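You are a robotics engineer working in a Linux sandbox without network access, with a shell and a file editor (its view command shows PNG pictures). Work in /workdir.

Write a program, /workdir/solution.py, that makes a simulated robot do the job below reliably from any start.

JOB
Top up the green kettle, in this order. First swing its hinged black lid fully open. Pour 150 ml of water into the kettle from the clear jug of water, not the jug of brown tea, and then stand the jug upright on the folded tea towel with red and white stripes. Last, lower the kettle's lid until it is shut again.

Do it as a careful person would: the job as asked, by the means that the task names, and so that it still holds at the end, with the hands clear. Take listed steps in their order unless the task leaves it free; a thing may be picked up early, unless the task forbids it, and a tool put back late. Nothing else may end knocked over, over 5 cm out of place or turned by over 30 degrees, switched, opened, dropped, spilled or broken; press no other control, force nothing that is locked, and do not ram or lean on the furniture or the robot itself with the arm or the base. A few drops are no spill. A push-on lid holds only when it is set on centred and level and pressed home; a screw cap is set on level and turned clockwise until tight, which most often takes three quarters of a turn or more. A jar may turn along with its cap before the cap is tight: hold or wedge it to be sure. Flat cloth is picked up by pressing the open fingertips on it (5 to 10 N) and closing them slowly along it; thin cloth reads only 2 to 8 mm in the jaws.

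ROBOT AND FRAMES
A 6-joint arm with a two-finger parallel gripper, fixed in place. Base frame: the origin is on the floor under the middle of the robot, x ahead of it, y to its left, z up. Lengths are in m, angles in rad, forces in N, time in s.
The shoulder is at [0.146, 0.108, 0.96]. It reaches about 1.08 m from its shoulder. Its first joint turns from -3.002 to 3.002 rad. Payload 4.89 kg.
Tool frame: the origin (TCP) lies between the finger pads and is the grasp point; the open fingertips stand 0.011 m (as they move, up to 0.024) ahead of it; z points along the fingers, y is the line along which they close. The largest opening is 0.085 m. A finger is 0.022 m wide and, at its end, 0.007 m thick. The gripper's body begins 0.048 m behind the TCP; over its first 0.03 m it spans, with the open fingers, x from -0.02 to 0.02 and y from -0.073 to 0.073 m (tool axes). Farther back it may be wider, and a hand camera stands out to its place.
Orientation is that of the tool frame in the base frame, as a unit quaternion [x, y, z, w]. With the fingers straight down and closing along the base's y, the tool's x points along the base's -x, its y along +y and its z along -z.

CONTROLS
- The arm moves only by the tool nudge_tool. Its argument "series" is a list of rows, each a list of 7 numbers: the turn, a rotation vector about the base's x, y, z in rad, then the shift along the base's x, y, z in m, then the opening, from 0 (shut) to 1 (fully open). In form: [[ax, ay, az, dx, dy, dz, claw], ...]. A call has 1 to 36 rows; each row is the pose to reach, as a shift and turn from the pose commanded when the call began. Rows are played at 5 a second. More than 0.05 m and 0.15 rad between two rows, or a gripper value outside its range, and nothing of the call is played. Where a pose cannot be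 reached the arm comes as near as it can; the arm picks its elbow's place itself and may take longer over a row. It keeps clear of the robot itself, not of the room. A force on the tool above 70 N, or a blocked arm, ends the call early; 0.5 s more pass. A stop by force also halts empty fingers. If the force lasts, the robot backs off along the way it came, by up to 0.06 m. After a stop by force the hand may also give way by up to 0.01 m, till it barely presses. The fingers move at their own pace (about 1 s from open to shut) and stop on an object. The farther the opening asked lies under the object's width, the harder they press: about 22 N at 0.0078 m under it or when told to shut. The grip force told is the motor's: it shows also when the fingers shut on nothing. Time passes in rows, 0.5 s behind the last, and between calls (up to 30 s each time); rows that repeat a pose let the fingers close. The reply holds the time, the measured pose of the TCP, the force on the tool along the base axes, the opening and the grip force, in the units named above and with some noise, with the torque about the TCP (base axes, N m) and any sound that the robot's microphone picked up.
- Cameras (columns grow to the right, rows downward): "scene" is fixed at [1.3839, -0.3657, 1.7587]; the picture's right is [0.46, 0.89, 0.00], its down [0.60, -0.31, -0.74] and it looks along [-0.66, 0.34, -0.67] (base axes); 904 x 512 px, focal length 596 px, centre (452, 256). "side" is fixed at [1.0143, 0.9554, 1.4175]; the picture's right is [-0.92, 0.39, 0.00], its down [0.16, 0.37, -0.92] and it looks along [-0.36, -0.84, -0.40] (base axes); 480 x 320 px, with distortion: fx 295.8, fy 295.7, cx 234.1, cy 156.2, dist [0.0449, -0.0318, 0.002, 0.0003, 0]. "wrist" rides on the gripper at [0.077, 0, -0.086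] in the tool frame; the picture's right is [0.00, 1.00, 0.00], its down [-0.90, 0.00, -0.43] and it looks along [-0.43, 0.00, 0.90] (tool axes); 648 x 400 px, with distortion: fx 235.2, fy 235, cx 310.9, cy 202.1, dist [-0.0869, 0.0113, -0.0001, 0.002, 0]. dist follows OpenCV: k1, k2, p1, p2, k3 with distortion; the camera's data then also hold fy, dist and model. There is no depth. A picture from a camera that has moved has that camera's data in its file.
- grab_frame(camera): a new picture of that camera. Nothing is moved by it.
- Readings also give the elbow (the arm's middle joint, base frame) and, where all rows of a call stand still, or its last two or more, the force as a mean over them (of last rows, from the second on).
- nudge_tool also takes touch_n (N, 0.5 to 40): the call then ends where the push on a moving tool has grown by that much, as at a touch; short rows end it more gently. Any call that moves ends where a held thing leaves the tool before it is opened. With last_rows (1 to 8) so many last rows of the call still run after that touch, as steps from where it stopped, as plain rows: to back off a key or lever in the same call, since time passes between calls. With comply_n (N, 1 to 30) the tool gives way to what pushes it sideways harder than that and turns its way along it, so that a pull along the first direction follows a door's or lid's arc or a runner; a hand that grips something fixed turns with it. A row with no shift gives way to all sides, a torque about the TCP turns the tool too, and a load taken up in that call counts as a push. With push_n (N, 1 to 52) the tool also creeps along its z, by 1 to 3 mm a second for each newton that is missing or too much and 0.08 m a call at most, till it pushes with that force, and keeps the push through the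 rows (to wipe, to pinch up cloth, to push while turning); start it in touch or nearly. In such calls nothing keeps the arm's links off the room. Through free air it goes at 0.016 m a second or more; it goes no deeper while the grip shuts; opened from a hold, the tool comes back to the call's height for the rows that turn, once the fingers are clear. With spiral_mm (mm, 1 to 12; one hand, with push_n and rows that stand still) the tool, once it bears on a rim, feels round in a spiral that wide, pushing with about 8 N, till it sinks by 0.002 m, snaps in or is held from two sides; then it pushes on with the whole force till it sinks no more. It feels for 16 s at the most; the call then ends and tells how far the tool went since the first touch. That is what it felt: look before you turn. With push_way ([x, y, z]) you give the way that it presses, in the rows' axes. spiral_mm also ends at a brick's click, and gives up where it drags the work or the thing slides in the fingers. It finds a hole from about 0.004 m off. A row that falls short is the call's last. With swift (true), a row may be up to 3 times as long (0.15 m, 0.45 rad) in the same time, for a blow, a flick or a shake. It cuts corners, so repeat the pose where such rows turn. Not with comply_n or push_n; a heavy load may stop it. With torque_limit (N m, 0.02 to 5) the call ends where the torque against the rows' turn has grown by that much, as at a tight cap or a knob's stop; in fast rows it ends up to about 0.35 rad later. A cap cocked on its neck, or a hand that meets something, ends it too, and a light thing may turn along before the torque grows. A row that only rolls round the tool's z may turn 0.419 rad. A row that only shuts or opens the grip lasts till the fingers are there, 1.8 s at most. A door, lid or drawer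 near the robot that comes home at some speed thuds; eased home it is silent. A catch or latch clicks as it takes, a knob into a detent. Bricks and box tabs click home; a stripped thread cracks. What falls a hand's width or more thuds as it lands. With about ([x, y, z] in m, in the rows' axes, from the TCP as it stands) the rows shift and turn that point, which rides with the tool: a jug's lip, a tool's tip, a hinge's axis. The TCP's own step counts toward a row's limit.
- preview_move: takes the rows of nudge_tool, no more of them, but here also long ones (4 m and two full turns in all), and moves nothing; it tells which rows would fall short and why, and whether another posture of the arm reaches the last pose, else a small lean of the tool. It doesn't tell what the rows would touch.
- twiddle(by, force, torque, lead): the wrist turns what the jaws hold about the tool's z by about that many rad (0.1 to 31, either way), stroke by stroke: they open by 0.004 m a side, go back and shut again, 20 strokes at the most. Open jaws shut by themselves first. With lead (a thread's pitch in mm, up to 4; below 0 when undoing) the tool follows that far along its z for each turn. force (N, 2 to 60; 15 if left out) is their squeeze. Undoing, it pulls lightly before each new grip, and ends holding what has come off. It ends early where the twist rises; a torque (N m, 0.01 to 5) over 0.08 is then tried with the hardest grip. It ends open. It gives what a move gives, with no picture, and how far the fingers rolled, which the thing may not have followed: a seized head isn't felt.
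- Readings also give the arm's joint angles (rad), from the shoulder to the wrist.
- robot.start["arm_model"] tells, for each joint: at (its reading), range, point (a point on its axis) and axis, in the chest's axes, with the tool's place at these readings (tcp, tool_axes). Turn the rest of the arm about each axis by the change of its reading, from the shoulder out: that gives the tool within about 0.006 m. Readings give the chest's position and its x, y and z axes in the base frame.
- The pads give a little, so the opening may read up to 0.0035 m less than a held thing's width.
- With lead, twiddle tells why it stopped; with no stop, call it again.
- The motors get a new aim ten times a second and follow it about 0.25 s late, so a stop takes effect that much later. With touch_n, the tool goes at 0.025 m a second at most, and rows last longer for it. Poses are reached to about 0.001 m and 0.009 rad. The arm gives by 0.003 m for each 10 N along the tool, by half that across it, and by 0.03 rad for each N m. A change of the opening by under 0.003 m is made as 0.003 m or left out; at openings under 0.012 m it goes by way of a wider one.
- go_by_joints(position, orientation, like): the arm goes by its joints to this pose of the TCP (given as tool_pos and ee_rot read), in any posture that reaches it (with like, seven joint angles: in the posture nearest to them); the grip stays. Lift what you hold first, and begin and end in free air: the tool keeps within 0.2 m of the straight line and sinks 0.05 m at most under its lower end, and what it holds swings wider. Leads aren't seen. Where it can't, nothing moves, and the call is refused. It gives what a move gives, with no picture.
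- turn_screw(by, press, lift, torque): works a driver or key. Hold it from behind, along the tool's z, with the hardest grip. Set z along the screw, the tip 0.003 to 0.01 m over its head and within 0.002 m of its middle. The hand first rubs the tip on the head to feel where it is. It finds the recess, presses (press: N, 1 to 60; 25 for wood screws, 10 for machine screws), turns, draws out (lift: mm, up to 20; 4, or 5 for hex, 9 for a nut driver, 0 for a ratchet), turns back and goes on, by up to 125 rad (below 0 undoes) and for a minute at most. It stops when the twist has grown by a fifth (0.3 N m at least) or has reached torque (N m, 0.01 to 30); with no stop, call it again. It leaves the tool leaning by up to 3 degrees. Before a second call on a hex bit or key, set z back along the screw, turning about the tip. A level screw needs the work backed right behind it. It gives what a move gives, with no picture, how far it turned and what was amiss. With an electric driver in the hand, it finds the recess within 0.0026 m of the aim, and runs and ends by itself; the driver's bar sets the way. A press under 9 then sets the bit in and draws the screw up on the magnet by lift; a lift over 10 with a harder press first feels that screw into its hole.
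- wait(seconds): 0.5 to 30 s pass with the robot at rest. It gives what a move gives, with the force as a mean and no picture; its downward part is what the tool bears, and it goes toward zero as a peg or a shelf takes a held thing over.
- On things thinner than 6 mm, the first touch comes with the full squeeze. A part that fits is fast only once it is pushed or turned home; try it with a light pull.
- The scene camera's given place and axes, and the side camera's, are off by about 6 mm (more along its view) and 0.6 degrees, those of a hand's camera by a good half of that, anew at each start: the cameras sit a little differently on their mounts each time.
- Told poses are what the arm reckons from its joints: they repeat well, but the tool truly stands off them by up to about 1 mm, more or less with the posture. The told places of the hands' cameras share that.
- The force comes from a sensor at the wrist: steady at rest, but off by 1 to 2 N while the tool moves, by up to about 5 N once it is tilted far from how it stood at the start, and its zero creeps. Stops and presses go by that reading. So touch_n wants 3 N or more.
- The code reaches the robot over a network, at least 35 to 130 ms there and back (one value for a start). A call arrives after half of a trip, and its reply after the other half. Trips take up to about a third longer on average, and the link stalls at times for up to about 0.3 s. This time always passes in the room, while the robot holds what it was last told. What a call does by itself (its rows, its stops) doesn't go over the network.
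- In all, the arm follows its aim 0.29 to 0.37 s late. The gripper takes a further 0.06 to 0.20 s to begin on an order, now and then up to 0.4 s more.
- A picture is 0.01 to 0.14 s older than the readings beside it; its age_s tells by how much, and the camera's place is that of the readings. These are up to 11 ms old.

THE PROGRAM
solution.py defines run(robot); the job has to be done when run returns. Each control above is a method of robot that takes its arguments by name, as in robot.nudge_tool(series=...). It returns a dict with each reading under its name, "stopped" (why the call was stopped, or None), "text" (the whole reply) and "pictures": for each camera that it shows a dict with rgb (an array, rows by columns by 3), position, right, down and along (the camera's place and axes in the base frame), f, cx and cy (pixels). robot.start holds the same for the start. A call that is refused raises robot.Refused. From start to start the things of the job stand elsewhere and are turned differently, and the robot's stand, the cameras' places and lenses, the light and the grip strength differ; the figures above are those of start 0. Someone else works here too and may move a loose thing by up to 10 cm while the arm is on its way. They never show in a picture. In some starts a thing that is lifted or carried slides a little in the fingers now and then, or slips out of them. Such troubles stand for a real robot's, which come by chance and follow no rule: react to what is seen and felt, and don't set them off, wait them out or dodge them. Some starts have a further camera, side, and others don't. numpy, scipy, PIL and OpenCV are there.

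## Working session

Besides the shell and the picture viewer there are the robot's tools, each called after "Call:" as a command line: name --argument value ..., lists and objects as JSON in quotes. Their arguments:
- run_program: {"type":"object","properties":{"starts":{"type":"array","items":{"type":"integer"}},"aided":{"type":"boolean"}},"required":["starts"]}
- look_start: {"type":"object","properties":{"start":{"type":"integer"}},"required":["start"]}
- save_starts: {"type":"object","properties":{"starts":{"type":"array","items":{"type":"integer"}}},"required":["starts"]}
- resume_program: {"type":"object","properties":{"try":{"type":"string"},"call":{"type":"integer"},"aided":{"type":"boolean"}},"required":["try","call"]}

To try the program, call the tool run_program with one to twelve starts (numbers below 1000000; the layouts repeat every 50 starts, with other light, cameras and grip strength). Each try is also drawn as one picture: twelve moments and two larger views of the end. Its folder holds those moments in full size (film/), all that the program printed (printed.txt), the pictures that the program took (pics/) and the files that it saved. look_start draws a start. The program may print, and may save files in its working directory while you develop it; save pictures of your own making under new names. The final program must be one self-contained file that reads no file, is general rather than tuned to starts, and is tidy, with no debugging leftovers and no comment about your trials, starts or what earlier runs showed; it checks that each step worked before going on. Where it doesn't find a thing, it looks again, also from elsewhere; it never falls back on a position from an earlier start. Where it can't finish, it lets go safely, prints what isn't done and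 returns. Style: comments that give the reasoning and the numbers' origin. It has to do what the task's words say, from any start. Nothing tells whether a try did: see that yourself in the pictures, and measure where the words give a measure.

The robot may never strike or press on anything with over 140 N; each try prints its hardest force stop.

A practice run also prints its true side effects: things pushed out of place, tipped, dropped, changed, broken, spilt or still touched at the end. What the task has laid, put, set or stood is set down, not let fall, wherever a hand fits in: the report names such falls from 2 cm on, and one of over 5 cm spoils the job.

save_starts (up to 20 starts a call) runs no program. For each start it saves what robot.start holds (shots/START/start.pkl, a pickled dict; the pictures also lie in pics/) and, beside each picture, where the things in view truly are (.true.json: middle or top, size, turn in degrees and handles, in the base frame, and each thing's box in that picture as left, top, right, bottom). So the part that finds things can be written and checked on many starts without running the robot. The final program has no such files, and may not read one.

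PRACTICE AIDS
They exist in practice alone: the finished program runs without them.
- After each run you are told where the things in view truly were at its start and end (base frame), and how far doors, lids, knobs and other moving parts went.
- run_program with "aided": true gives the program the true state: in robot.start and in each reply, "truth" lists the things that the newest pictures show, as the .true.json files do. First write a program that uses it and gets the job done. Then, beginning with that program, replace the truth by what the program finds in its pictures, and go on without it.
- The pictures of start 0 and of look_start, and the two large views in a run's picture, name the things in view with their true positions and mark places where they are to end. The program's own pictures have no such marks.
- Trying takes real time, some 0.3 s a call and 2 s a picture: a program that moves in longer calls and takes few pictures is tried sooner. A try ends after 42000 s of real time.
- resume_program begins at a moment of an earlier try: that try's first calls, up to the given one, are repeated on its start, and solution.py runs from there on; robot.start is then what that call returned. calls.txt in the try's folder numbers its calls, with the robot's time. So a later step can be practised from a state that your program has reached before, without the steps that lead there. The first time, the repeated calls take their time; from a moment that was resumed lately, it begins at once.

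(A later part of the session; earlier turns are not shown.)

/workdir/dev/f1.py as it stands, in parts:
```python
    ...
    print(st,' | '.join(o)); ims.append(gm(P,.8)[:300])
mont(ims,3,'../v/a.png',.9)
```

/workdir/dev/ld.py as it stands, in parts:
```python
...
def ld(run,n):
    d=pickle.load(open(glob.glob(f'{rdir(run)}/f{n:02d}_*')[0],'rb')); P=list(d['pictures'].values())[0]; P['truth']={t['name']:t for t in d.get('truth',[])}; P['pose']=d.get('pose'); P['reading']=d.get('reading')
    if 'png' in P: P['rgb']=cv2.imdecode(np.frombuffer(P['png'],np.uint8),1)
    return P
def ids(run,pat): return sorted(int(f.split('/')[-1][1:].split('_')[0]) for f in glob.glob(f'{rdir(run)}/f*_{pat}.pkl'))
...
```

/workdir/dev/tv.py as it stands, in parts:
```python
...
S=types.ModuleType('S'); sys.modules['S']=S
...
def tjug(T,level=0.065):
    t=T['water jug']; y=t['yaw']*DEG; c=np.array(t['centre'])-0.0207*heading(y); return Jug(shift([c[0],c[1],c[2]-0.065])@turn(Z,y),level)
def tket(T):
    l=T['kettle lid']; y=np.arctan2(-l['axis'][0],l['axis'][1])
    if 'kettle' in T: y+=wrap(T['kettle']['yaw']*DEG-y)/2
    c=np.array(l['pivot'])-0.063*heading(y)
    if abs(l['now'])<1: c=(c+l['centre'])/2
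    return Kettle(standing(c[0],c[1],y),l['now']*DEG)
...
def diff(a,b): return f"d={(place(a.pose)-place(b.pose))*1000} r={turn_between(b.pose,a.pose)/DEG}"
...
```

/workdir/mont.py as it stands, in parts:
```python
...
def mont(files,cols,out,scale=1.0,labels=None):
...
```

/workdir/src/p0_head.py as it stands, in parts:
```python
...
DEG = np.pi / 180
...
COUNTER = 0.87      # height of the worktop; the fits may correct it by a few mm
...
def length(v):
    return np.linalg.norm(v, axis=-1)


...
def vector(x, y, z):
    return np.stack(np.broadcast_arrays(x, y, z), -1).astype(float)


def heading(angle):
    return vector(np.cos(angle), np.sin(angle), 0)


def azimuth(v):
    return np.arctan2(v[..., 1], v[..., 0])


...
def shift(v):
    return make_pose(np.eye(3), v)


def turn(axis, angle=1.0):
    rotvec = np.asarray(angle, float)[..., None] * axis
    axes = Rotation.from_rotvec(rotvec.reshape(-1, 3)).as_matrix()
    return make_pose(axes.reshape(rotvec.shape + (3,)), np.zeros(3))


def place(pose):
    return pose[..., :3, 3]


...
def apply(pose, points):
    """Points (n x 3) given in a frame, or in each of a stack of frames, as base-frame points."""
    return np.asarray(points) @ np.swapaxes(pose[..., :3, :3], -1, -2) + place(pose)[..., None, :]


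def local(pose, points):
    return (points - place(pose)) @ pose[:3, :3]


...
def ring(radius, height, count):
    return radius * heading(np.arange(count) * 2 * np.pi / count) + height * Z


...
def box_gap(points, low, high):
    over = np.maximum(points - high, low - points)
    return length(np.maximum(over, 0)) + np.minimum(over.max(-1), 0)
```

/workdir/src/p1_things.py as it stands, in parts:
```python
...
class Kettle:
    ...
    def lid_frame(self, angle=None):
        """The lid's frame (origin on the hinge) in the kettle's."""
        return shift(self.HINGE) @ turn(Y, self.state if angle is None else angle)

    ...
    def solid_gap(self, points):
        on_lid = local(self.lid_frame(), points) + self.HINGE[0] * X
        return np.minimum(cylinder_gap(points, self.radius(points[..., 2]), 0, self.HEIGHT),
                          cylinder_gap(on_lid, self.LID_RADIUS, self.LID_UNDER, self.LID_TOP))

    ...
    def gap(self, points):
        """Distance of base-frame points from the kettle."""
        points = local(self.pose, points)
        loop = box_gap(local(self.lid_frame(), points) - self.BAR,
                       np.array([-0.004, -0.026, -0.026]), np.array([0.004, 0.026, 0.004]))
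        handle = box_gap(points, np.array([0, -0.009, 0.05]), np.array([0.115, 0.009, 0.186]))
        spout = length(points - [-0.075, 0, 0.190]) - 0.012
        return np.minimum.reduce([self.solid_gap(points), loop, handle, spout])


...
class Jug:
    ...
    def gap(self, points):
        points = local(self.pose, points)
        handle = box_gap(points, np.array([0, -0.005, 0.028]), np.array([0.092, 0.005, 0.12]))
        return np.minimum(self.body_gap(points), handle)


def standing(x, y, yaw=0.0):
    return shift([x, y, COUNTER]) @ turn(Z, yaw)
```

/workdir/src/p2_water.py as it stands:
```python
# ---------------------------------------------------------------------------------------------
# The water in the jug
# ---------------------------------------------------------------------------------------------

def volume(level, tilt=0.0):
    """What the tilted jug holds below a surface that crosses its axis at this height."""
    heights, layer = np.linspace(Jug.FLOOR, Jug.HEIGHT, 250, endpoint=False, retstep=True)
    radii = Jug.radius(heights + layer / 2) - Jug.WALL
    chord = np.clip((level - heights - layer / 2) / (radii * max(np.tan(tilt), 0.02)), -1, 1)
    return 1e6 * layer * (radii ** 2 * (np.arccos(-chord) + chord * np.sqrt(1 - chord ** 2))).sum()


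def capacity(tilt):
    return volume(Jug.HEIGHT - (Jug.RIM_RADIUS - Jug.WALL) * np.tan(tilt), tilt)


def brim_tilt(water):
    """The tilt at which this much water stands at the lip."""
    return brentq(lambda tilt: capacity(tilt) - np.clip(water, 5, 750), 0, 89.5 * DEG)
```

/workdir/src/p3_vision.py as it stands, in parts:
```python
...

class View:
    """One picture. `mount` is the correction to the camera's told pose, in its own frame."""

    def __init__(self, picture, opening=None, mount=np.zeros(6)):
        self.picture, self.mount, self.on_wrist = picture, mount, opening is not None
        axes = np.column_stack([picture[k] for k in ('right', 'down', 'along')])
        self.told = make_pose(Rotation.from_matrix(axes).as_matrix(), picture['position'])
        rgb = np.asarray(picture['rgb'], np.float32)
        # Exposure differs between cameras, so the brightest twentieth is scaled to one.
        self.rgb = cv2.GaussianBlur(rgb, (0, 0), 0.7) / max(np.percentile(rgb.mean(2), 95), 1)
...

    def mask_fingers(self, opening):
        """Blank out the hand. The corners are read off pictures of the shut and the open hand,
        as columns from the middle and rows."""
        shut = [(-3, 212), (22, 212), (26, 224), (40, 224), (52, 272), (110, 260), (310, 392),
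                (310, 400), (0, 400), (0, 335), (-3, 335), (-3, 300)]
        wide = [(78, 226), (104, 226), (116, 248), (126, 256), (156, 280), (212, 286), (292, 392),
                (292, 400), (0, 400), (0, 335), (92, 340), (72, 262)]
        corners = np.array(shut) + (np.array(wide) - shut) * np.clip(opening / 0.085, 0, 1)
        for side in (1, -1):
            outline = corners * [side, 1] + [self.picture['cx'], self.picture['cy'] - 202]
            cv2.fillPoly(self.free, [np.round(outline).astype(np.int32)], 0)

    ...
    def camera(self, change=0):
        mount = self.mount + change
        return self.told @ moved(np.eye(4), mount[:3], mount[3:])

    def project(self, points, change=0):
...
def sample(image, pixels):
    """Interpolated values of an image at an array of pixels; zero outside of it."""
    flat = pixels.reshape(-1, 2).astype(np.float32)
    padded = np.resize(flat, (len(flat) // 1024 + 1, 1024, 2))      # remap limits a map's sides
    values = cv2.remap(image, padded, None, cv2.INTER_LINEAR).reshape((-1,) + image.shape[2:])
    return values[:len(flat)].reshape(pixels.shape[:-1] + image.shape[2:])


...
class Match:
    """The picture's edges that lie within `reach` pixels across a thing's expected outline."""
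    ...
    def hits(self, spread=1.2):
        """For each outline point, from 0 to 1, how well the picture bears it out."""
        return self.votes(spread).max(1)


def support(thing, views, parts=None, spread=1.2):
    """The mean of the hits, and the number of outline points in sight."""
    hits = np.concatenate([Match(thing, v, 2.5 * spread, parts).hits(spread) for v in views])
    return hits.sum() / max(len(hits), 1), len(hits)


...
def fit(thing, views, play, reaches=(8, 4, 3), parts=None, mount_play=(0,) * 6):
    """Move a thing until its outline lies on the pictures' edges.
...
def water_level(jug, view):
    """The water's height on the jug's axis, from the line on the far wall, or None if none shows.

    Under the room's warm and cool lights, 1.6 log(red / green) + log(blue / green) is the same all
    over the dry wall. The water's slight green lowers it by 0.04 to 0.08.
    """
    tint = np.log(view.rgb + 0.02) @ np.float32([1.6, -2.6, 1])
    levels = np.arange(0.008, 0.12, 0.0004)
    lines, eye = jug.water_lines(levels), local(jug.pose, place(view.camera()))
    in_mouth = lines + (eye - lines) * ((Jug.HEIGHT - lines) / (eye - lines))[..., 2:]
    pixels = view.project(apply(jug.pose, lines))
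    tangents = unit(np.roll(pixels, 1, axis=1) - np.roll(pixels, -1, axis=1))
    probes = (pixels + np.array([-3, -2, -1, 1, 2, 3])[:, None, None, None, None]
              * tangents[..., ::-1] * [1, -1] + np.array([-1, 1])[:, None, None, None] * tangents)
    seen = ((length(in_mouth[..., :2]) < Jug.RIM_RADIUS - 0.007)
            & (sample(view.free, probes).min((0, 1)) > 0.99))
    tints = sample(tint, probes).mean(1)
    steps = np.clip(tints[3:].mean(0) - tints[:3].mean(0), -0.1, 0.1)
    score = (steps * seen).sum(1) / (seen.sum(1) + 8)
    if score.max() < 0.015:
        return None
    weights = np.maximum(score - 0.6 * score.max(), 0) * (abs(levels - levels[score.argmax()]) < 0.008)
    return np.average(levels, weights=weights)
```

View /workdir/v/a.png

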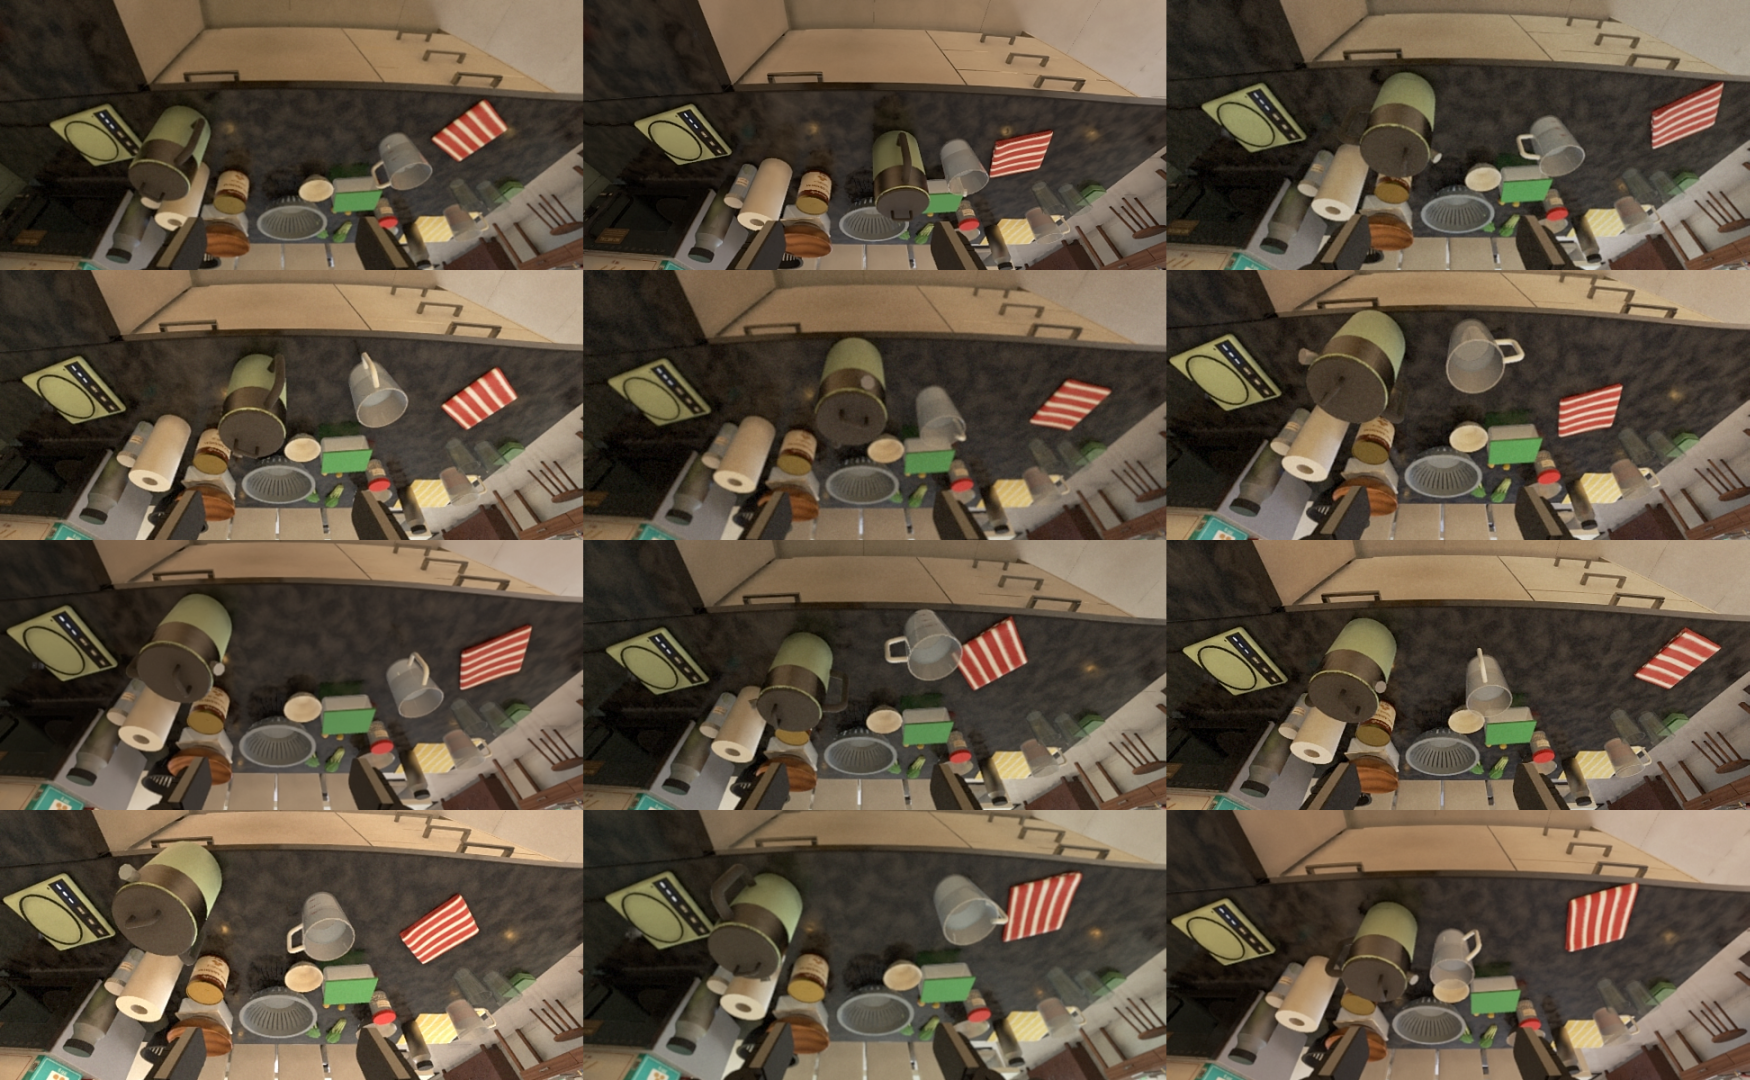

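```bash
cd /workdir && python - <<'E'
s=open('src/p3_vision.py').read()
s=s.replace('''    def mask_fingers(self, opening):''','''    def hue(self, weights, blur=1.2):
        """A weighted sum of log red, green and blue, less that of the picture's bright parts."""
        value = np.log(cv2.GaussianBlur(self.rgb, (0, 0), blur) + 0.02) @ np.float32(weights)
        return value - np.median(value[self.rgb.mean(2) > 0.4])

    def mask_fingers(self, opening):''')
s=s.replace('''class View:
''','''# Weights for View.hue. Grey has the same GREEN under the room's warm and cool lights.
GREEN, RED, WARM = (-1.6, 2.6, -1), (1, -1, 0), (1, 0, -1)


class View:
''')
s=s.replace('''    """The water's height on the jug's axis, from the line on the far wall, or None if none shows.

    Under the room's warm and cool lights, 1.6 log(red / green) + log(blue / green) is the same all
    over the dry wall. The water's slight green lowers it by 0.04 to 0.08.
    """
    tint = np.log(view.rgb + 0.02) @ np.float32([1.6, -2.6, 1])
''','''    """The water's height on the jug's axis, from the line on the far wall, or None if none shows.
    Water may look brighter or darker than the dry wall, but is always 0.04 to 0.08 greener."""
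''').replace('''    tints = sample(tint, probes).mean(1)
    steps = np.clip(tints[3:].mean(0) - tints[:3].mean(0), -0.1, 0.1)''','''    green = sample(view.hue(GREEN, 0.3), probes).mean(1)
    steps = np.clip(green[:3].mean(0) - green[3:].mean(0), -0.1, 0.1)''')
open('src/p3_vision.py','w').write(s)
E
cat > src/p4_find.py <<'E'
# ---------------------------------------------------------------------------------------------
# Finding the things anywhere on the worktop
# ---------------------------------------------------------------------------------------------

ROUND_PARTS = ('mouth', 'band', 'foot', 'flank', 'rim')
TURNING_PARTS = ('handle', 'spout', 'loop', 'lid')
TOWEL_SIDE, TOWEL_THICKNESS = 0.16, 0.017


def worktop(cell, height=0.0):
    """A grid over the part of the worktop that the arm can reach, and a little more."""
    x, y = np.meshgrid(np.arange(0.4, 1.15, cell), np.arange(-0.75, 0.85, cell), indexing='ij')
    return vector(x, y, COUNTER + height)


def ramp(values, zero, one):
    return np.clip((values - zero) / (one - zero), 0, 1).astype(np.float32)


def patch(radii, angles, heights):
    """Points around an upright axis, in a frame whose x points toward the camera."""
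    r, a, h = (v.ravel() for v in np.meshgrid(radii, np.array(angles) * DEG, heights))
    return r[:, None] * heading(a) + h[:, None] * Z


def kettle_colours(view):
    """Where the picture has the kettle's sage green (about 0.4; leaves and the food box have over
    1), the points that should have it, and those that should not."""
    green = view.hue(GREEN)
    return (ramp(green, 0.15, 0.28) * ramp(green, 0.9, 0.65) * ramp(view.rgb[..., 1], 0.12, 0.22),
            patch([0.066], range(-60, 61, 24), [0.02, 0.055, 0.09, 0.12]),
            np.concatenate([patch([0.08], [-85, 85], [0.03, 0.07, 0.11]),
                            patch([0.08], range(-60, 61, 30), [0]),
                            patch([0.066], range(-60, 61, 20), [0.152])]))


def jug_colours(view):
    """The same for the jug of water, which is pale grey. Tea would make it brown."""
    pale = (ramp(view.rgb.mean(2), 0.25, 0.5) * ramp(abs(view.hue(GREEN)), 0.25, 0.12)
            * ramp(view.hue(WARM), 0.2, 0.05))
    return (pale, np.concatenate([patch([0.037], range(-90, 91, 45), [0.012, 0.05, 0.09]),
                                  ring(0.04, Jug.HEIGHT, 8)]),
            np.concatenate([patch([0.06], [-90, 90], [0.03, 0.06, 0.09]),
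                            patch([0.055], range(-75, 76, 30), [0]),
                            patch([0.064], range(90, 271, 30), [Jug.HEIGHT])]))


def likely_spots(views, colours, count):
    spots = worktop(0.008)
    total, weight = 0, 0.5
    for view in views:
        image, *patches = colours(view)
        frames = shift(spots) @ turn(Z, azimuth(place(view.camera()) - spots))
        means, seen = [], 1 if view.on_wrist else 0.5       # the arm may hide a fixed camera's view
        for points in patches:
            pixels = view.project(apply(frames, points))
            free = sample(view.free, pixels)
            means.append((sample(image, pixels) * free).sum(-1) / (free.sum(-1) + 1e-3))
            seen = seen * free.mean(-1)
        total, weight = total + seen * (means[0] - means[1]), weight + seen
    score = total / weight
    peaks = (score == maximum_filter(score, 7)) & (score > 0.15)
    return spots[peaks][np.argsort(-score[peaks])[:count]]


def oriented(thing, views):
    """The thing centred in the views, with the turn and the lid angle that they bear out best.
    It is centred in each view by itself, since the cameras disagree by up to 2 cm."""
    copies = [fit(thing, [v], [0.012, 0.012, 0, 0, 0, 0, 0], (12, 7, 3), ROUND_PARTS) for v in views]

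    def score(yaw, state):
        total = 0
        for copy, view in zip(copies, views):
            guess = type(thing)(standing(*place(copy.pose)[:2], yaw), state)
            match = Match(guess, view, 3, TURNING_PARTS)
            # Chance alone gives about 0.35 on the mottled worktop.
            total += (match.hits(1.5) - 0.35).sum() * (1 if view.on_wrist else 0.5)
        return total

    def best_yaw(state):
        return max(np.arange(0, 360, 4) * DEG, key=lambda yaw: score(yaw, state))

    yaw, state = best_yaw(thing.state), thing.state
    if isinstance(thing, Kettle):
        state = max(np.linspace(0, Kettle.OPEN, 49), key=lambda angle: score(yaw, angle))
        if abs(state - thing.state) > 5 * DEG:
            yaw = best_yaw(state)
    weights = [(1 if v.on_wrist else 0.1) * np.prod(support(c, [v], ROUND_PARTS)) ** 2 + 1e-9
               for c, v in zip(copies, views)]
    spot = np.average([place(c.pose) for c in copies], 0, weights)
    return type(thing)(standing(*spot[:2], yaw), state)


def find(kind, views, state=0.0):
    """The kettle or the jug of water, to about 1 cm, or None."""
    def score(spot):
        found = []
        for view in views:
            thing = fit(kind(shift(spot)), [view], [0.012, 0.012, 0, 0, 0, 0, 0], parts=ROUND_PARTS)
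            share, count = support(thing, [view], ROUND_PARTS)
            found.append((share, min(count, 60) * (1 if view.on_wrist else 0.3)))
        shares, weights = np.array(found).T
        return shares @ weights / (weights.sum() + 2)

    spots = likely_spots(views, kettle_colours if kind is Kettle else jug_colours, 5)
    scores = [score(spot) for spot in spots]
    if max(scores, default=0) < 0.55:
        return None
    return oriented(kind(shift(spots[np.argmax(scores)]), state), views)


def find_towel(views):
    """The middle of the top of the towel with red stripes, or None."""
    cell = 0.004
    spots = worktop(cell, TOWEL_THICKNESS)
    votes, weight = 0, 1e-3
    for view in views:
        pixels = view.project(spots)
        # Brown and orange things are as much redder than green, but have far less blue.
        red = ramp(view.hue((1, -2, 1), 0.5), 0.25, 0.45) * ramp(view.rgb[..., 0], 0.2, 0.3)
        seen = (sample(view.free, pixels) > 0.99) * (1 if view.on_wrist else 0.15)
        # Closing over 3.6 cm fills in the white stripes.
        cloth = cv2.morphologyEx(sample(red * view.free, pixels), cv2.MORPH_CLOSE,
                                 cv2.getStructuringElement(cv2.MORPH_ELLIPSE, (9, 9)))
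        votes, weight = votes + seen * (2 * cloth - 1), weight + seen
    votes = (votes / np.maximum(weight, 0.3)).astype(np.float32)
    grid = cell * vector(*np.meshgrid(np.arange(-31, 32), np.arange(-31, 32), indexing='ij'), 0)
    squares = [ramp(abs(local(turn(Z, yaw * DEG), grid)).max(-1) - TOWEL_SIDE / 2, cell, -cell)
               for yaw in range(0, 90, 4)]
    score = np.max([cv2.filter2D(votes, -1, square / square.sum()) for square in squares], 0)
    return spots[score > score.max() - 0.01].mean(0) if score.max() > 0.3 else None


E
cd dev; cat > f2.py <<'E'
from tv import *
import time
np.set_printoptions(precision=2)
def sets():
    for st in (50,52,53,54,55,57,59,60,61,62,63,64):
        r=(13,st); yield st,[View(ld(r,i),.085 if i<3 else None) for i in ids(r,'*')],ld(r,3)['truth']
if __name__=='__main__':
  for st,V,T in sets():
    print(st)
    for kind,col,t in ((Kettle,kettle_colours,tket(T)),(Jug,jug_colours,tjug(T))):
        t0=time.time(); sp=likely_spots(V,col,5); t1=time.time(); o=[]
        for s in sp:
            su=[support(fit(kind(shift(s)),[v],[.012,.012,0,0,0,0,0],parts=ROUND_PARTS),[v],ROUND_PARTS)[0] for v in V]
            o.append(f'{length(s-place(t.pose))*1000:.0f}:{np.array(su)}')
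        t2=time.time(); f=find(kind,V); print('  ',*o,f'{t1-t0:.1f}s {time.time()-t2:.1f}s\n      ',f and (diff(f,t),f.state))
    w=find_towel(V); print('   towel',w is not None and (w-T['folded tea towel']['centre'])*1000)
E
python f2.py
```

```text
50
   4:[0.86 0.84 0.86 0.86] 278:[0.46 0.3  0.23 0.46] 281:[0.32 0.2  0.26 0.42] 1202:[0.22 0.4  0.   0.  ] 280:[0.3  0.36 0.23 0.43] 0.3s 1.7s
       ('d=[ 0.47 -2.47  0.  ] r=[ 0.    0.   -1.14]', np.float64(0.0))
   5:[0.79 0.81 0.89 0.78] 621:[0.5  0.4  0.45 0.56] 460:[0.43 0.38 0.43 0.46] 262:[0.37 0.29 0.45 0.51] 637:[0.26 0.47 0.   0.  ] 0.3s 0.8s
       ('d=[ 2.62  1.97 -0.  ] r=[0. 0. 2.]', 0.0)
   towel [-3.33 -1.67  9.  ]
52
   6:[0.79 0.86 0.87 0.89] 641:[0.57 0.27 0.23 0.  ] 574:[0.3  0.24 0.37 0.  ] 586:[0.58 0.24 0.24 0.  ] 846:[0.24 0.32 0.   0.  ] 0.3s 1.7s
       ('d=[ 4.24 -2.83  0.  ] r=[ 0.    0.   -0.79]', np.float64(0.0))
   2:[0.72 0.81 0.89 0.75] 658:[0.36 0.37 0.49 0.  ] 570:[0.43 0.5  0.45 0.  ] 686:[0.18 0.42 0.38 0.  ] 724:[0.23 0.46 0.   0.  ] 0.3s 0.8s
       ('d=[ 6.88 -1.38 -0.  ] r=[0. 0. 1.]', 0.0)
   towel [-5. -7.  9.]
53
   8:[0.87 0.87 0.91 0.82] 445:[0.38 0.22 0.28 0.21] 441:[0.48 0.25 0.36 0.21] 1048:[0.2  0.37 0.   0.21] 387:[0.39 0.25 0.37 0.17] 0.3s 1.7s
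       ('d=[-2.4  -0.83  0.  ] r=[0.   0.   0.99]', np.float64(0.0))
   7:[0.78 0.85 0.91 0.85] 241:[0.46 0.43 0.34 0.4 ] 428:[0.47 0.37 0.55 0.49] 672:[0.27 0.35 0.63 0.44] 424:[0.52 0.44 0.41 0.59] 0.3s 0.9s
       ('d=[ 0.03 -0.66 -0.  ] r=[0. 0. 2.]', 0.0)
   towel [ -9. -14.   9.]
54
   4:[0.85 0.8  0.88 0.81] 528:[0.   0.25 0.21 0.  ] 472:[0.37 0.25 0.22 0.  ] 466:[0.48 0.24 0.19 0.  ] 960:[0.22 0.34 0.   0.  ] 0.3s 1.7s
       ('d=[1.94 2.01 0.  ] r=[0.   0.   1.94]', np.float64(0.0))
   5:[0.88 0.85 0.92 0.7 ] 499:[0.5  0.44 0.26 0.  ] 670:[0.27 0.3  0.34 0.  ] 463:[0.51 0.43 0.27 0.  ] 572:[0.34 0.49 0.46 0.  ] 0.3s 0.8s
       ('d=[ 3.22  2.51 -0.  ] r=[ 0.  0. -2.]', 0.0)
   towel [-1.67 -0.33  9.  ]
55
   7:[0.85 0.86 0.88 0.77] 564:[0.   0.24 0.27 0.  ] 505:[0.   0.24 0.26 0.  ] 493:[0.38 0.26 0.28 0.  ] 933:[0.27 0.3  0.   0.36] 0.3s 1.7s
       ('d=[6.87 0.54 0.  ] r=[0.   0.   1.85]', np.float64(0.0))
   10:[0.67 0.71 0.85 0.82] 411:[0.39 0.4  0.53 0.  ] 648:[0.32 0.33 0.52 0.  ] 814:[0.21 0.38 0.   0.41] 626:[0.33 0.44 0.27 0.  ] 0.4s 0.8s
       ('d=[ 3.85  0.8  -0.  ] r=[0. 0. 1.]', 0.0)
   towel [-5.67 -5.33  9.  ]
57
   5:[0.86 0.87 0.82 0.79] 429:[0.   0.28 0.25 0.35] 1064:[0.27 0.33 0.   0.  ] 1019:[0.26 0.26 0.   0.  ] 899:[0.3  0.33 0.   0.16] 0.3s 1.6s
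       ('d=[ 1.28 -3.54  0.  ] r=[0.   0.   1.04]', np.float64(0.0))
   8:[0.84 0.88 0.81 0.82] 446:[0.53 0.46 0.4  0.53] 437:[0.52 0.41 0.45 0.58] 263:[0.38 0.36 0.41 0.34] 444:[0.4  0.46 0.31 0.64] 0.3s 0.9s
       ('d=[ 0.81 -4.1  -0.  ] r=[0. 0. 1.]', 0.0)
   towel [-8. -8.  9.]
59
   7:[0.88 0.79 0.88 0.86] 398:[0.   0.23 0.24 0.31] 411:[0.   0.17 0.23 0.29] 1088:[0.14 0.29 0.   0.  ] 1025:[0.22 0.23 0.   0.3 ] 0.3s 1.6s
       ('d=[3.64 0.78 0.  ] r=[ 0.    0.   -0.96]', np.float64(0.0))
   5:[0.86 0.84 0.87 0.75] 510:[0.48 0.38 0.38 0.36] 470:[0.91 0.55 0.   0.8 ] 660:[0.18 0.43 0.   0.  ] 616:[0.17 0.42 0.   0.  ] 0.3s 0.8s
       ('d=[ 6.46 -1.42 -0.  ] r=[ 0.  0. -1.]', 0.0)
   towel [  1.33 -11.33   9.  ]
60
   3:[0.87 0.84 0.84 0.75] 382:[0.   0.24 0.3  0.  ] 446:[0.   0.27 0.24 0.  ] 1047:[0.24 0.34 0.   0.38] 992:[0.17 0.19 0.33 0.26] 0.3s 1.8s
       ('d=[ 4.8  -0.87  0.  ] r=[ 0.    0.   -1.98]', np.float64(0.0))
   13:[0.93 0.79 0.9  0.75] 829:[0.15 0.34 0.   0.38] 810:[0.31 0.26 0.25 0.  ] 598:[0.28 0.38 0.34 0.17] 778:[0.14 0.29 0.   0.42] 0.3s 0.8s
       ('d=[ 5.9  -0.87 -0.  ] r=[ 0.  0. -2.]', 0.0)
   towel [ 0. -2.  9.]
61
   10:[0.76 0.82 0.93 0.8 ] 378:[0.   0.29 0.3  0.24] 419:[0.   0.26 0.38 0.  ] 361:[0.2  0.25 0.29 0.  ] 1082:[0.29 0.33 0.03 0.  ] 0.3s 1.6s
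       ('d=[  0.94 -10.89   0.  ] r=[ 0.    0.   -0.31]', np.float64(0.0))
   8:[0.73 0.73 0.89 0.76] 372:[0.51 0.44 0.57 0.29] 897:[0.27 0.44 0.   0.  ] 746:[0.36 0.42 0.43 0.  ] 408:[0.39 0.49 0.53 0.25] 0.3s 0.8s
       ('d=[ 2.75 -6.61 -0.  ] r=[ 0.  0. -0.]', 0.0)
   towel [ -1. -10.   9.]
62
   6:[0.85 0.85 0.86 0.77] 401:[0.   0.22 0.24 0.  ] 1034:[0.23 0.24 0.   0.33] 1107:[0.19 0.35 0.   0.35] 946:[0.34 0.31 0.   0.17] 0.3s 1.6s
       ('d=[-1.12 -0.96  0.  ] r=[ 0.    0.   -0.31]', np.float64(0.0))
   2:[0.85 0.85 0.83 0.75] 725:[0.89 0.58 0.   0.74] 935:[0.27 0.46 0.   0.45] 840:[0.16 0.32 0.   0.32] 872:[0.18 0.62 0.   0.33] 0.3s 0.8s
       ('d=[-1.74  0.2  -0.  ] r=[0. 0. 0.]', 0.0)
   towel [-9.33 -6.67  9.  ]
63
   5:[0.88 0.8  0.9  0.87] 322:[0.   0.27 0.28 0.33] 1150:[0.18 0.19 0.   0.  ] 980:[0.33 0.24 0.   0.  ] 1088:[0.2  0.19 0.   0.  ] 0.3s 1.6s
       ('d=[-2.93  2.52  0.  ] r=[ 0.    0.   -0.31]', np.float64(0.0))
   4:[0.86 0.84 0.88 0.74] 521:[0.51 0.4  0.46 0.52] 766:[0.31 0.27 0.3  0.5 ] 669:[0.49 0.5  0.   0.  ] 705:[0.39 0.3  0.12 0.4 ] 0.3s 0.8s
       ('d=[-0.76 -1.46 -0.  ] r=[0. 0. 1.]', 0.0)
   towel [-4. -7.  9.]
64
   6:[0.87 0.88 0.81 0.74] 463:[0.   0.31 0.17 0.  ] 494:[0.   0.21 0.34 0.  ] 982:[0.2  0.34 0.   0.23] 917:[0.16 0.21 0.   0.18] 0.3s 1.6s
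       ('d=[ 1.75 -7.7   0.  ] r=[ 0.    0.   -0.93]', np.float64(0.0))
   8:[0.73 0.69 0.85 0.81] 359:[0.43 0.38 0.   0.  ] 331:[0.43 0.34 0.   0.  ] 328:[0.54 0.44 0.   0.  ] 492:[0.29 0.3  0.2  0.  ] 0.3s 0.8s
       ('d=[ 2.75 -6.69 -0.  ] r=[ 0.  0. -2.]', 0.0)
   towel [-2.33 -8.67  9.  ]
```

```bash
cd /workdir/dev; cat > f3.py <<'E'
from f2 import *
ims=[]
for st,V,T in sets():
    j=tjug(T); o=[]
    names=[n for n in T if 'jug' in n and n!='water jug']
    if not names: print(st,'no tea'); continue
    t=tjug({'water jug':T[names[0]]})
    for th in (j,t):
        for v in V:
            if not v.on_wrist and th is t and 0: continue
            fr=shift(place(th.pose))@turn(Z,azimuth(place(v.camera())-place(th.pose)))
            px=v.project(apply(fr,patch([0.037],range(-45,46,15),[.015,.025,.035])))
            if sample(v.free,px).min()<1: o.append('     -      '); continue
            o.append(f'{np.median(sample(v.hue(RED),px)):+.2f}/{np.median(sample(v.hue(WARM),px)):+.2f}/{np.median(sample(v.rgb.mean(2),px)):.2f}')
            if v is V[0]: ims.append(zm(cv2.getRectSubPix(gm(v.picture,.8),(70,70),tuple(map(float,v.project(place(th.pose)+.06*Z)))),3))
        o.append('|')
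    print(st,*o,place(t.pose))
mont(ims,8,'../v/a.png')
E
python f3.py
```

```text
50 no tea
52 no tea
53 no tea
54 no tea
55 no tea
57 no tea
59 no tea
60 no tea
61 no tea
62 no tea
63 no tea
64 no teaTraceback (most recent call last):
  File "/workdir/dev/f3.py", line 18, in <module>
    mont(ims,8,'../v/a.png')
    ~~~~^^^^^^^^^^^^^^^^^^^^
  File "/workdir/mont.py", line 4, in mont
    h=max(i.shape[0] for i in ims); w=max(i.shape[1] for i in ims)
ValueError: max() iterable argument is empty
```

View /workdir/v/a.png

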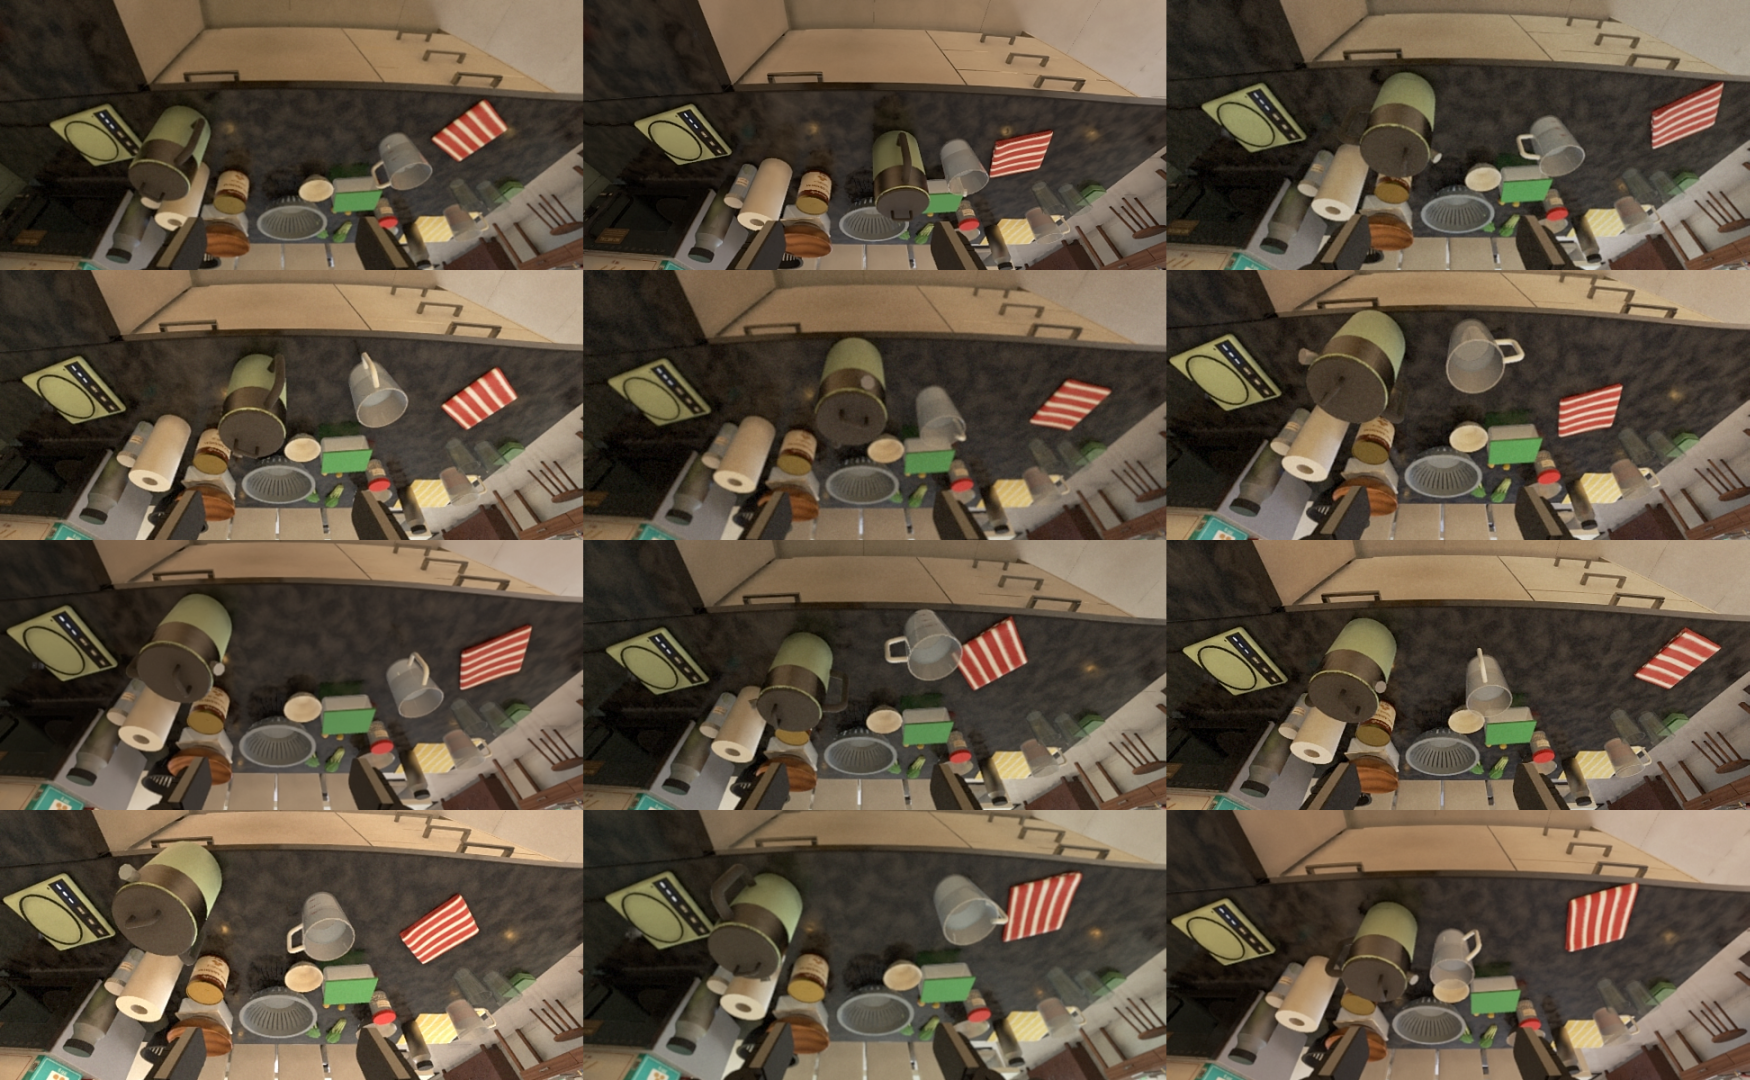

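```bash
cd /workdir/dev; python - <<'E'
s=open('f3.py').read()
a=s.index("    names="); b=s.index("    for th in")
s=s[:a]+"""    c=[fit(Jug(standing(x,y)),V[:1],[.012,.012,0,0,0,0,0],parts=ROUND_PARTS) for x in np.arange(1.0,1.3,.025) for y in np.arange(.4,.8,.025)]
    t=max(c,key=lambda t:np.prod(support(t,V[:1],ROUND_PARTS)))
"""+s[b:]
open('f3.py','w').write(s)
E
python f3.py
```

```text
50 -0.04/-0.05/0.64 -0.07/-0.21/0.63 -0.18/-0.45/0.62 -0.08/-0.25/0.72 | -0.06/-0.19/0.23 +0.03/-0.01/0.20      -       +0.07/+0.10/0.18 | [1.2  0.38 0.87]
52 -0.03/-0.04/0.72 -0.08/-0.20/0.66 -0.13/-0.33/0.71 -0.12/-0.28/0.79 | -0.02/-0.11/0.22 -0.05/-0.18/0.25      -            -       | [0.99 0.64 0.87]
53 -0.01/+0.00/0.68 -0.05/-0.13/0.61 -0.13/-0.29/0.60 -0.07/-0.17/0.83 | -0.03/+0.01/0.31 -0.08/-0.14/0.32      -            -       | [1.1  0.74 0.87]
54 -0.02/-0.02/0.66 -0.03/-0.09/0.65 -0.15/-0.37/1.03 -0.13/-0.32/0.99 | +0.09/+0.23/0.18 +0.04/+0.10/0.28      -            -       | [1.23 0.45 0.87]
55 -0.02/-0.02/0.70 -0.06/-0.13/0.62 -0.14/-0.35/0.80 -0.06/-0.12/0.51 | +0.10/+0.21/0.20 +0.06/+0.26/0.28      -            -       | [1.23 0.45 0.87]
57 -0.02/-0.01/0.75 +0.02/+0.02/0.52 -0.19/-0.54/0.96 -0.05/-0.19/0.84 | +0.08/+0.41/0.77 +0.12/+0.45/0.24      -            -       | [1.32 0.49 0.87]
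59 -0.01/+0.01/0.62 -0.04/-0.09/0.62 -0.15/-0.35/0.92 -0.09/-0.24/0.91 | +0.15/+0.50/0.35 +0.15/+0.39/0.17      -            -       | [1.32 0.47 0.87]
60 -0.03/-0.05/0.54 -0.01/-0.05/0.47 -0.02/-0.08/0.53 +0.02/+0.01/0.44 | +0.06/+0.54/0.81 +0.03/+0.33/0.86 +0.12/+0.73/0.69 +0.08/+0.34/0.83 | [1.27 0.5  0.87]
61 -0.03/-0.09/0.86 -0.02/-0.04/0.79 -0.06/-0.21/0.81 -0.06/-0.20/0.61 | +0.06/+0.13/0.20 +0.03/+0.11/0.22 -0.04/-0.14/0.23      -       | [1.23 0.44 0.87]
62 -0.05/-0.08/0.75 -0.03/-0.10/0.55 -0.15/-0.36/0.94 -0.04/-0.10/0.59 | +0.11/+0.39/0.37 +0.12/+0.28/0.15      -       +0.47/+0.57/0.32 | [1.32 0.48 0.87]
63 -0.02/-0.05/0.54 -0.03/-0.07/0.55 -0.17/-0.39/0.94 -0.04/-0.19/1.10 | +0.10/+0.14/0.47 +0.10/+0.11/0.48      -            -       | [1.11 0.63 0.87]
64 -0.04/-0.07/0.82 -0.02/-0.06/0.68 -0.16/-0.40/0.82 -0.12/-0.27/0.87 | -0.05/-0.11/0.29 -0.05/-0.22/0.29      -            -       | [1.11 0.42 0.87]
```

View /workdir/v/a.png

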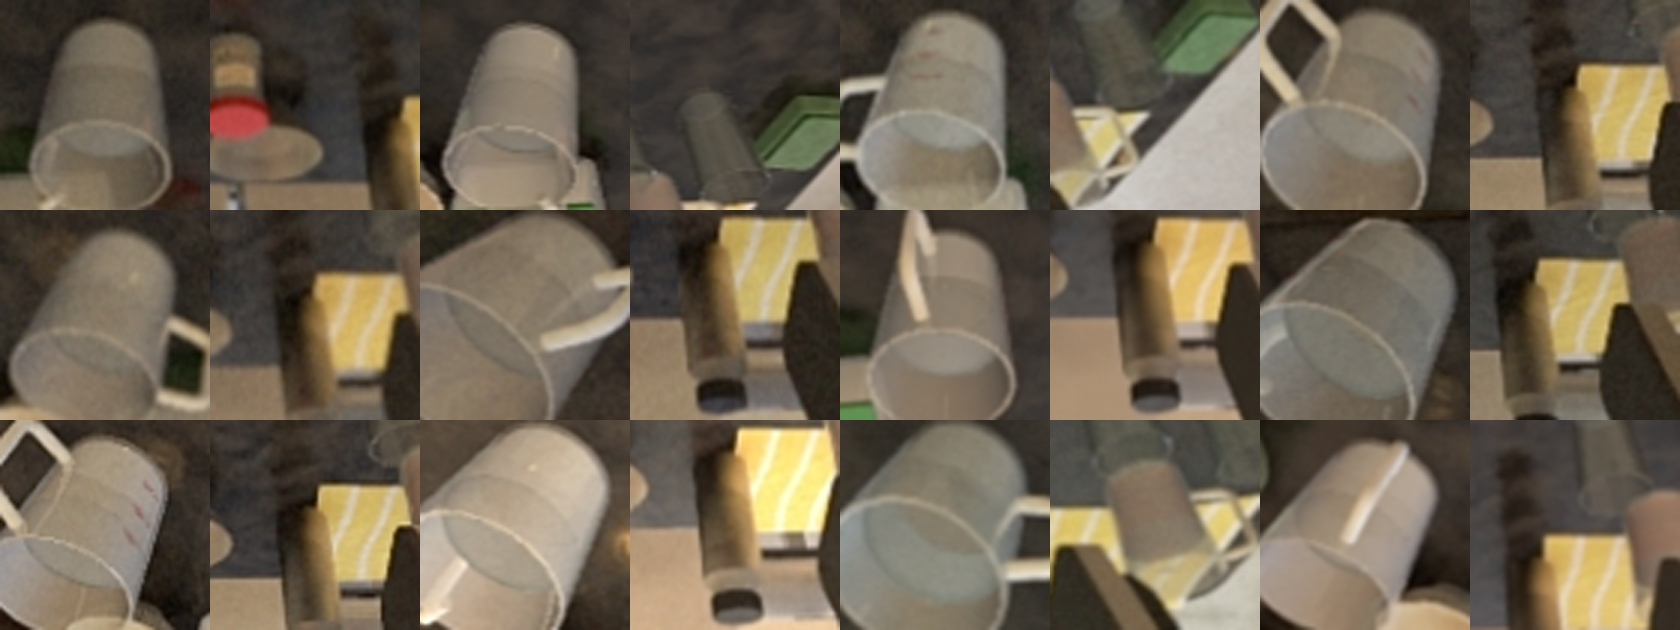

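```bash
cd /workdir && python - <<'E'
s=open('src/p4_find.py').read()
s=s.replace('''    """The same for the jug of water, which is pale grey. Tea would make it brown."""''','''    """The same for the jug of water, which is pale grey. Tea reddens its wall by about 0.1."""''')
s=s.replace("* ramp(view.hue(WARM), 0.2, 0.05))","* ramp(view.hue(WARM), 0.2, 0.05) * ramp(view.hue(RED), 0.08, 0.03))")
s=s.replace("spots = worktop(cell, TOWEL_THICKNESS)","spots = worktop(cell, TOWEL_THICKNESS / 2)")
s=s.replace("    return spots[score > score.max() - 0.01].mean(0) if score.max() > 0.3 else None","    if score.max() < 0.3:\n        return None\n    return spots[score > score.max() - 0.01].mean(0) + TOWEL_THICKNESS / 2 * Z")
s=s.replace("type(thing)(standing(*place(copy.pose)[:2], yaw), state)","type(thing)(shift(place(copy.pose)) @ turn(Z, yaw), state)")
s=s.replace("type(thing)(standing(*spot[:2], yaw), state)","type(thing)(shift(spot) @ turn(Z, yaw), state)")
s=s.replace("""    peaks = (score == maximum_filter(score, 7)) & (score > 0.15)""","""    peaks = (score == maximum_filter(score, 7)) & (score > max(0.2, 0.6 * score.max()))""")
open('src/p4_find.py','w').write(s)
s=open('src/p1_things.py').read()
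s=s.replace('''        loop = box_gap(local(self.lid_frame(), points) - self.BAR,
                       np.array([-0.004, -0.026, -0.026]), np.array([0.004, 0.026, 0.004]))
        handle = box_gap(points, np.array([0, -0.009, 0.05]), np.array([0.115, 0.009, 0.186]))
        spout = length(points - [-0.075, 0, 0.190]) - 0.012
        return np.minimum.reduce([self.solid_gap(points), loop, handle, spout])
''','''        points[..., 1] = abs(points[..., 1])
        on_loop = local(self.lid_frame(), points) - self.BAR
        bar = box_gap(on_loop, (-0.004, -0.026, -0.004), (0.004, 0.026, 0.004))
        legs = box_gap(on_loop, (-0.004, 0.018, -0.026), (0.004, 0.026, 0))
        handle = box_gap(points, (0, -0.009, 0.05), (0.115, 0.009, 0.186))
        spout = length(points - [-0.075, 0, 0.190]) - 0.012
        return np.minimum.reduce([self.solid_gap(points), bar, legs, handle, spout])
''').replace("np.array([0, -0.005, 0.028]), np.array([0.092, 0.005, 0.12])","(0, -0.005, 0.028), (0.092, 0.005, 0.12)")
open('src/p1_things.py','w').write(s)
E
cat >> src/p2_water.py <<'E'
def pour_tilts(water, peak):
    """The tilts of a pour, one for each row of 0.2 s. It is brisk, since a trickle clings to the
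    jug's wall and runs down beside the kettle."""
    brim = brim_tilt(water)
    lead = brim + np.array([-14, -12, -9.5, -6.5, -3]) * DEG
    rise = brim + (peak - brim) * np.array([0.07, 0.38, 0.68, 0.9])
    fall = brim + (peak - brim) * np.array([0.65, 0.25])
    return np.r_[lead, rise, np.full(7, peak), fall, lead[::-1]]


def outflow(water, tilts):
    """What runs out. As over a round weir, the flow goes with the square of what stands above
    the lip. The factor, and the 10 ml that the lip holds back, are fitted to measured pours."""
    left, step = water, 0.025
    times = np.arange(len(tilts)) * 0.2
    for holds in np.interp(np.arange(0, times[-1], step), times, [capacity(t) for t in tilts]):
        left -= step * FLOW * max(left - holds - 10, 0) ** 2
    return water - left


FLOW = 0.007


def peak_tilt(water, amount):
    brim = brim_tilt(water)
    peaks = np.linspace(brim, min(brim + 25 * DEG, 88 * DEG), 26)
    return np.interp(amount, [outflow(water, pour_tilts(water, p)) for p in peaks], peaks)


E
cd dev; python - <<'E'
from tv import *
for k in (.005,.006,.007,.008,.01):
    S.FLOW=k; print(k,outflow(326,np.array([50,55,61,66,68,68,68,68,61,54,50])*DEG),[ (w,round(brim_tilt(w)/DEG,1),round(peak_tilt(w,150)/DEG,1)) for w in (280,326,400,480)],round((peak_tilt(200,20)-brim_tilt(200))/DEG,1))
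E
```

```text
0.005 72.9995885665742 [(280, 58.5, np.float64(78.4)), (326, 55.4, np.float64(73.5)), (400, 49.8, np.float64(67.1)), (480, 42.4, np.float64(61.3))] 5.5
0.006 80.32828098913978 [(280, 58.5, np.float64(77.2)), (326, 55.4, np.float64(72.5)), (400, 49.8, np.float64(66.4)), (480, 42.4, np.float64(60.6))] 5.2
0.007 86.56076183487752 [(280, 58.5, np.float64(76.4)), (326, 55.4, np.float64(71.9)), (400, 49.8, np.float64(65.8)), (480, 42.4, np.float64(60.1))] 4.9
0.008 91.92798380852238 [(280, 58.5, np.float64(75.8)), (326, 55.4, np.float64(71.3)), (400, 49.8, np.float64(65.3)), (480, 42.4, np.float64(59.7))] 4.7
0.01 100.7123583881203 [(280, 58.5, np.float64(74.9)), (326, 55.4, np.float64(70.6)), (400, 49.8, np.float64(64.7)), (480, 42.4, np.float64(59.0))] 4.4
```

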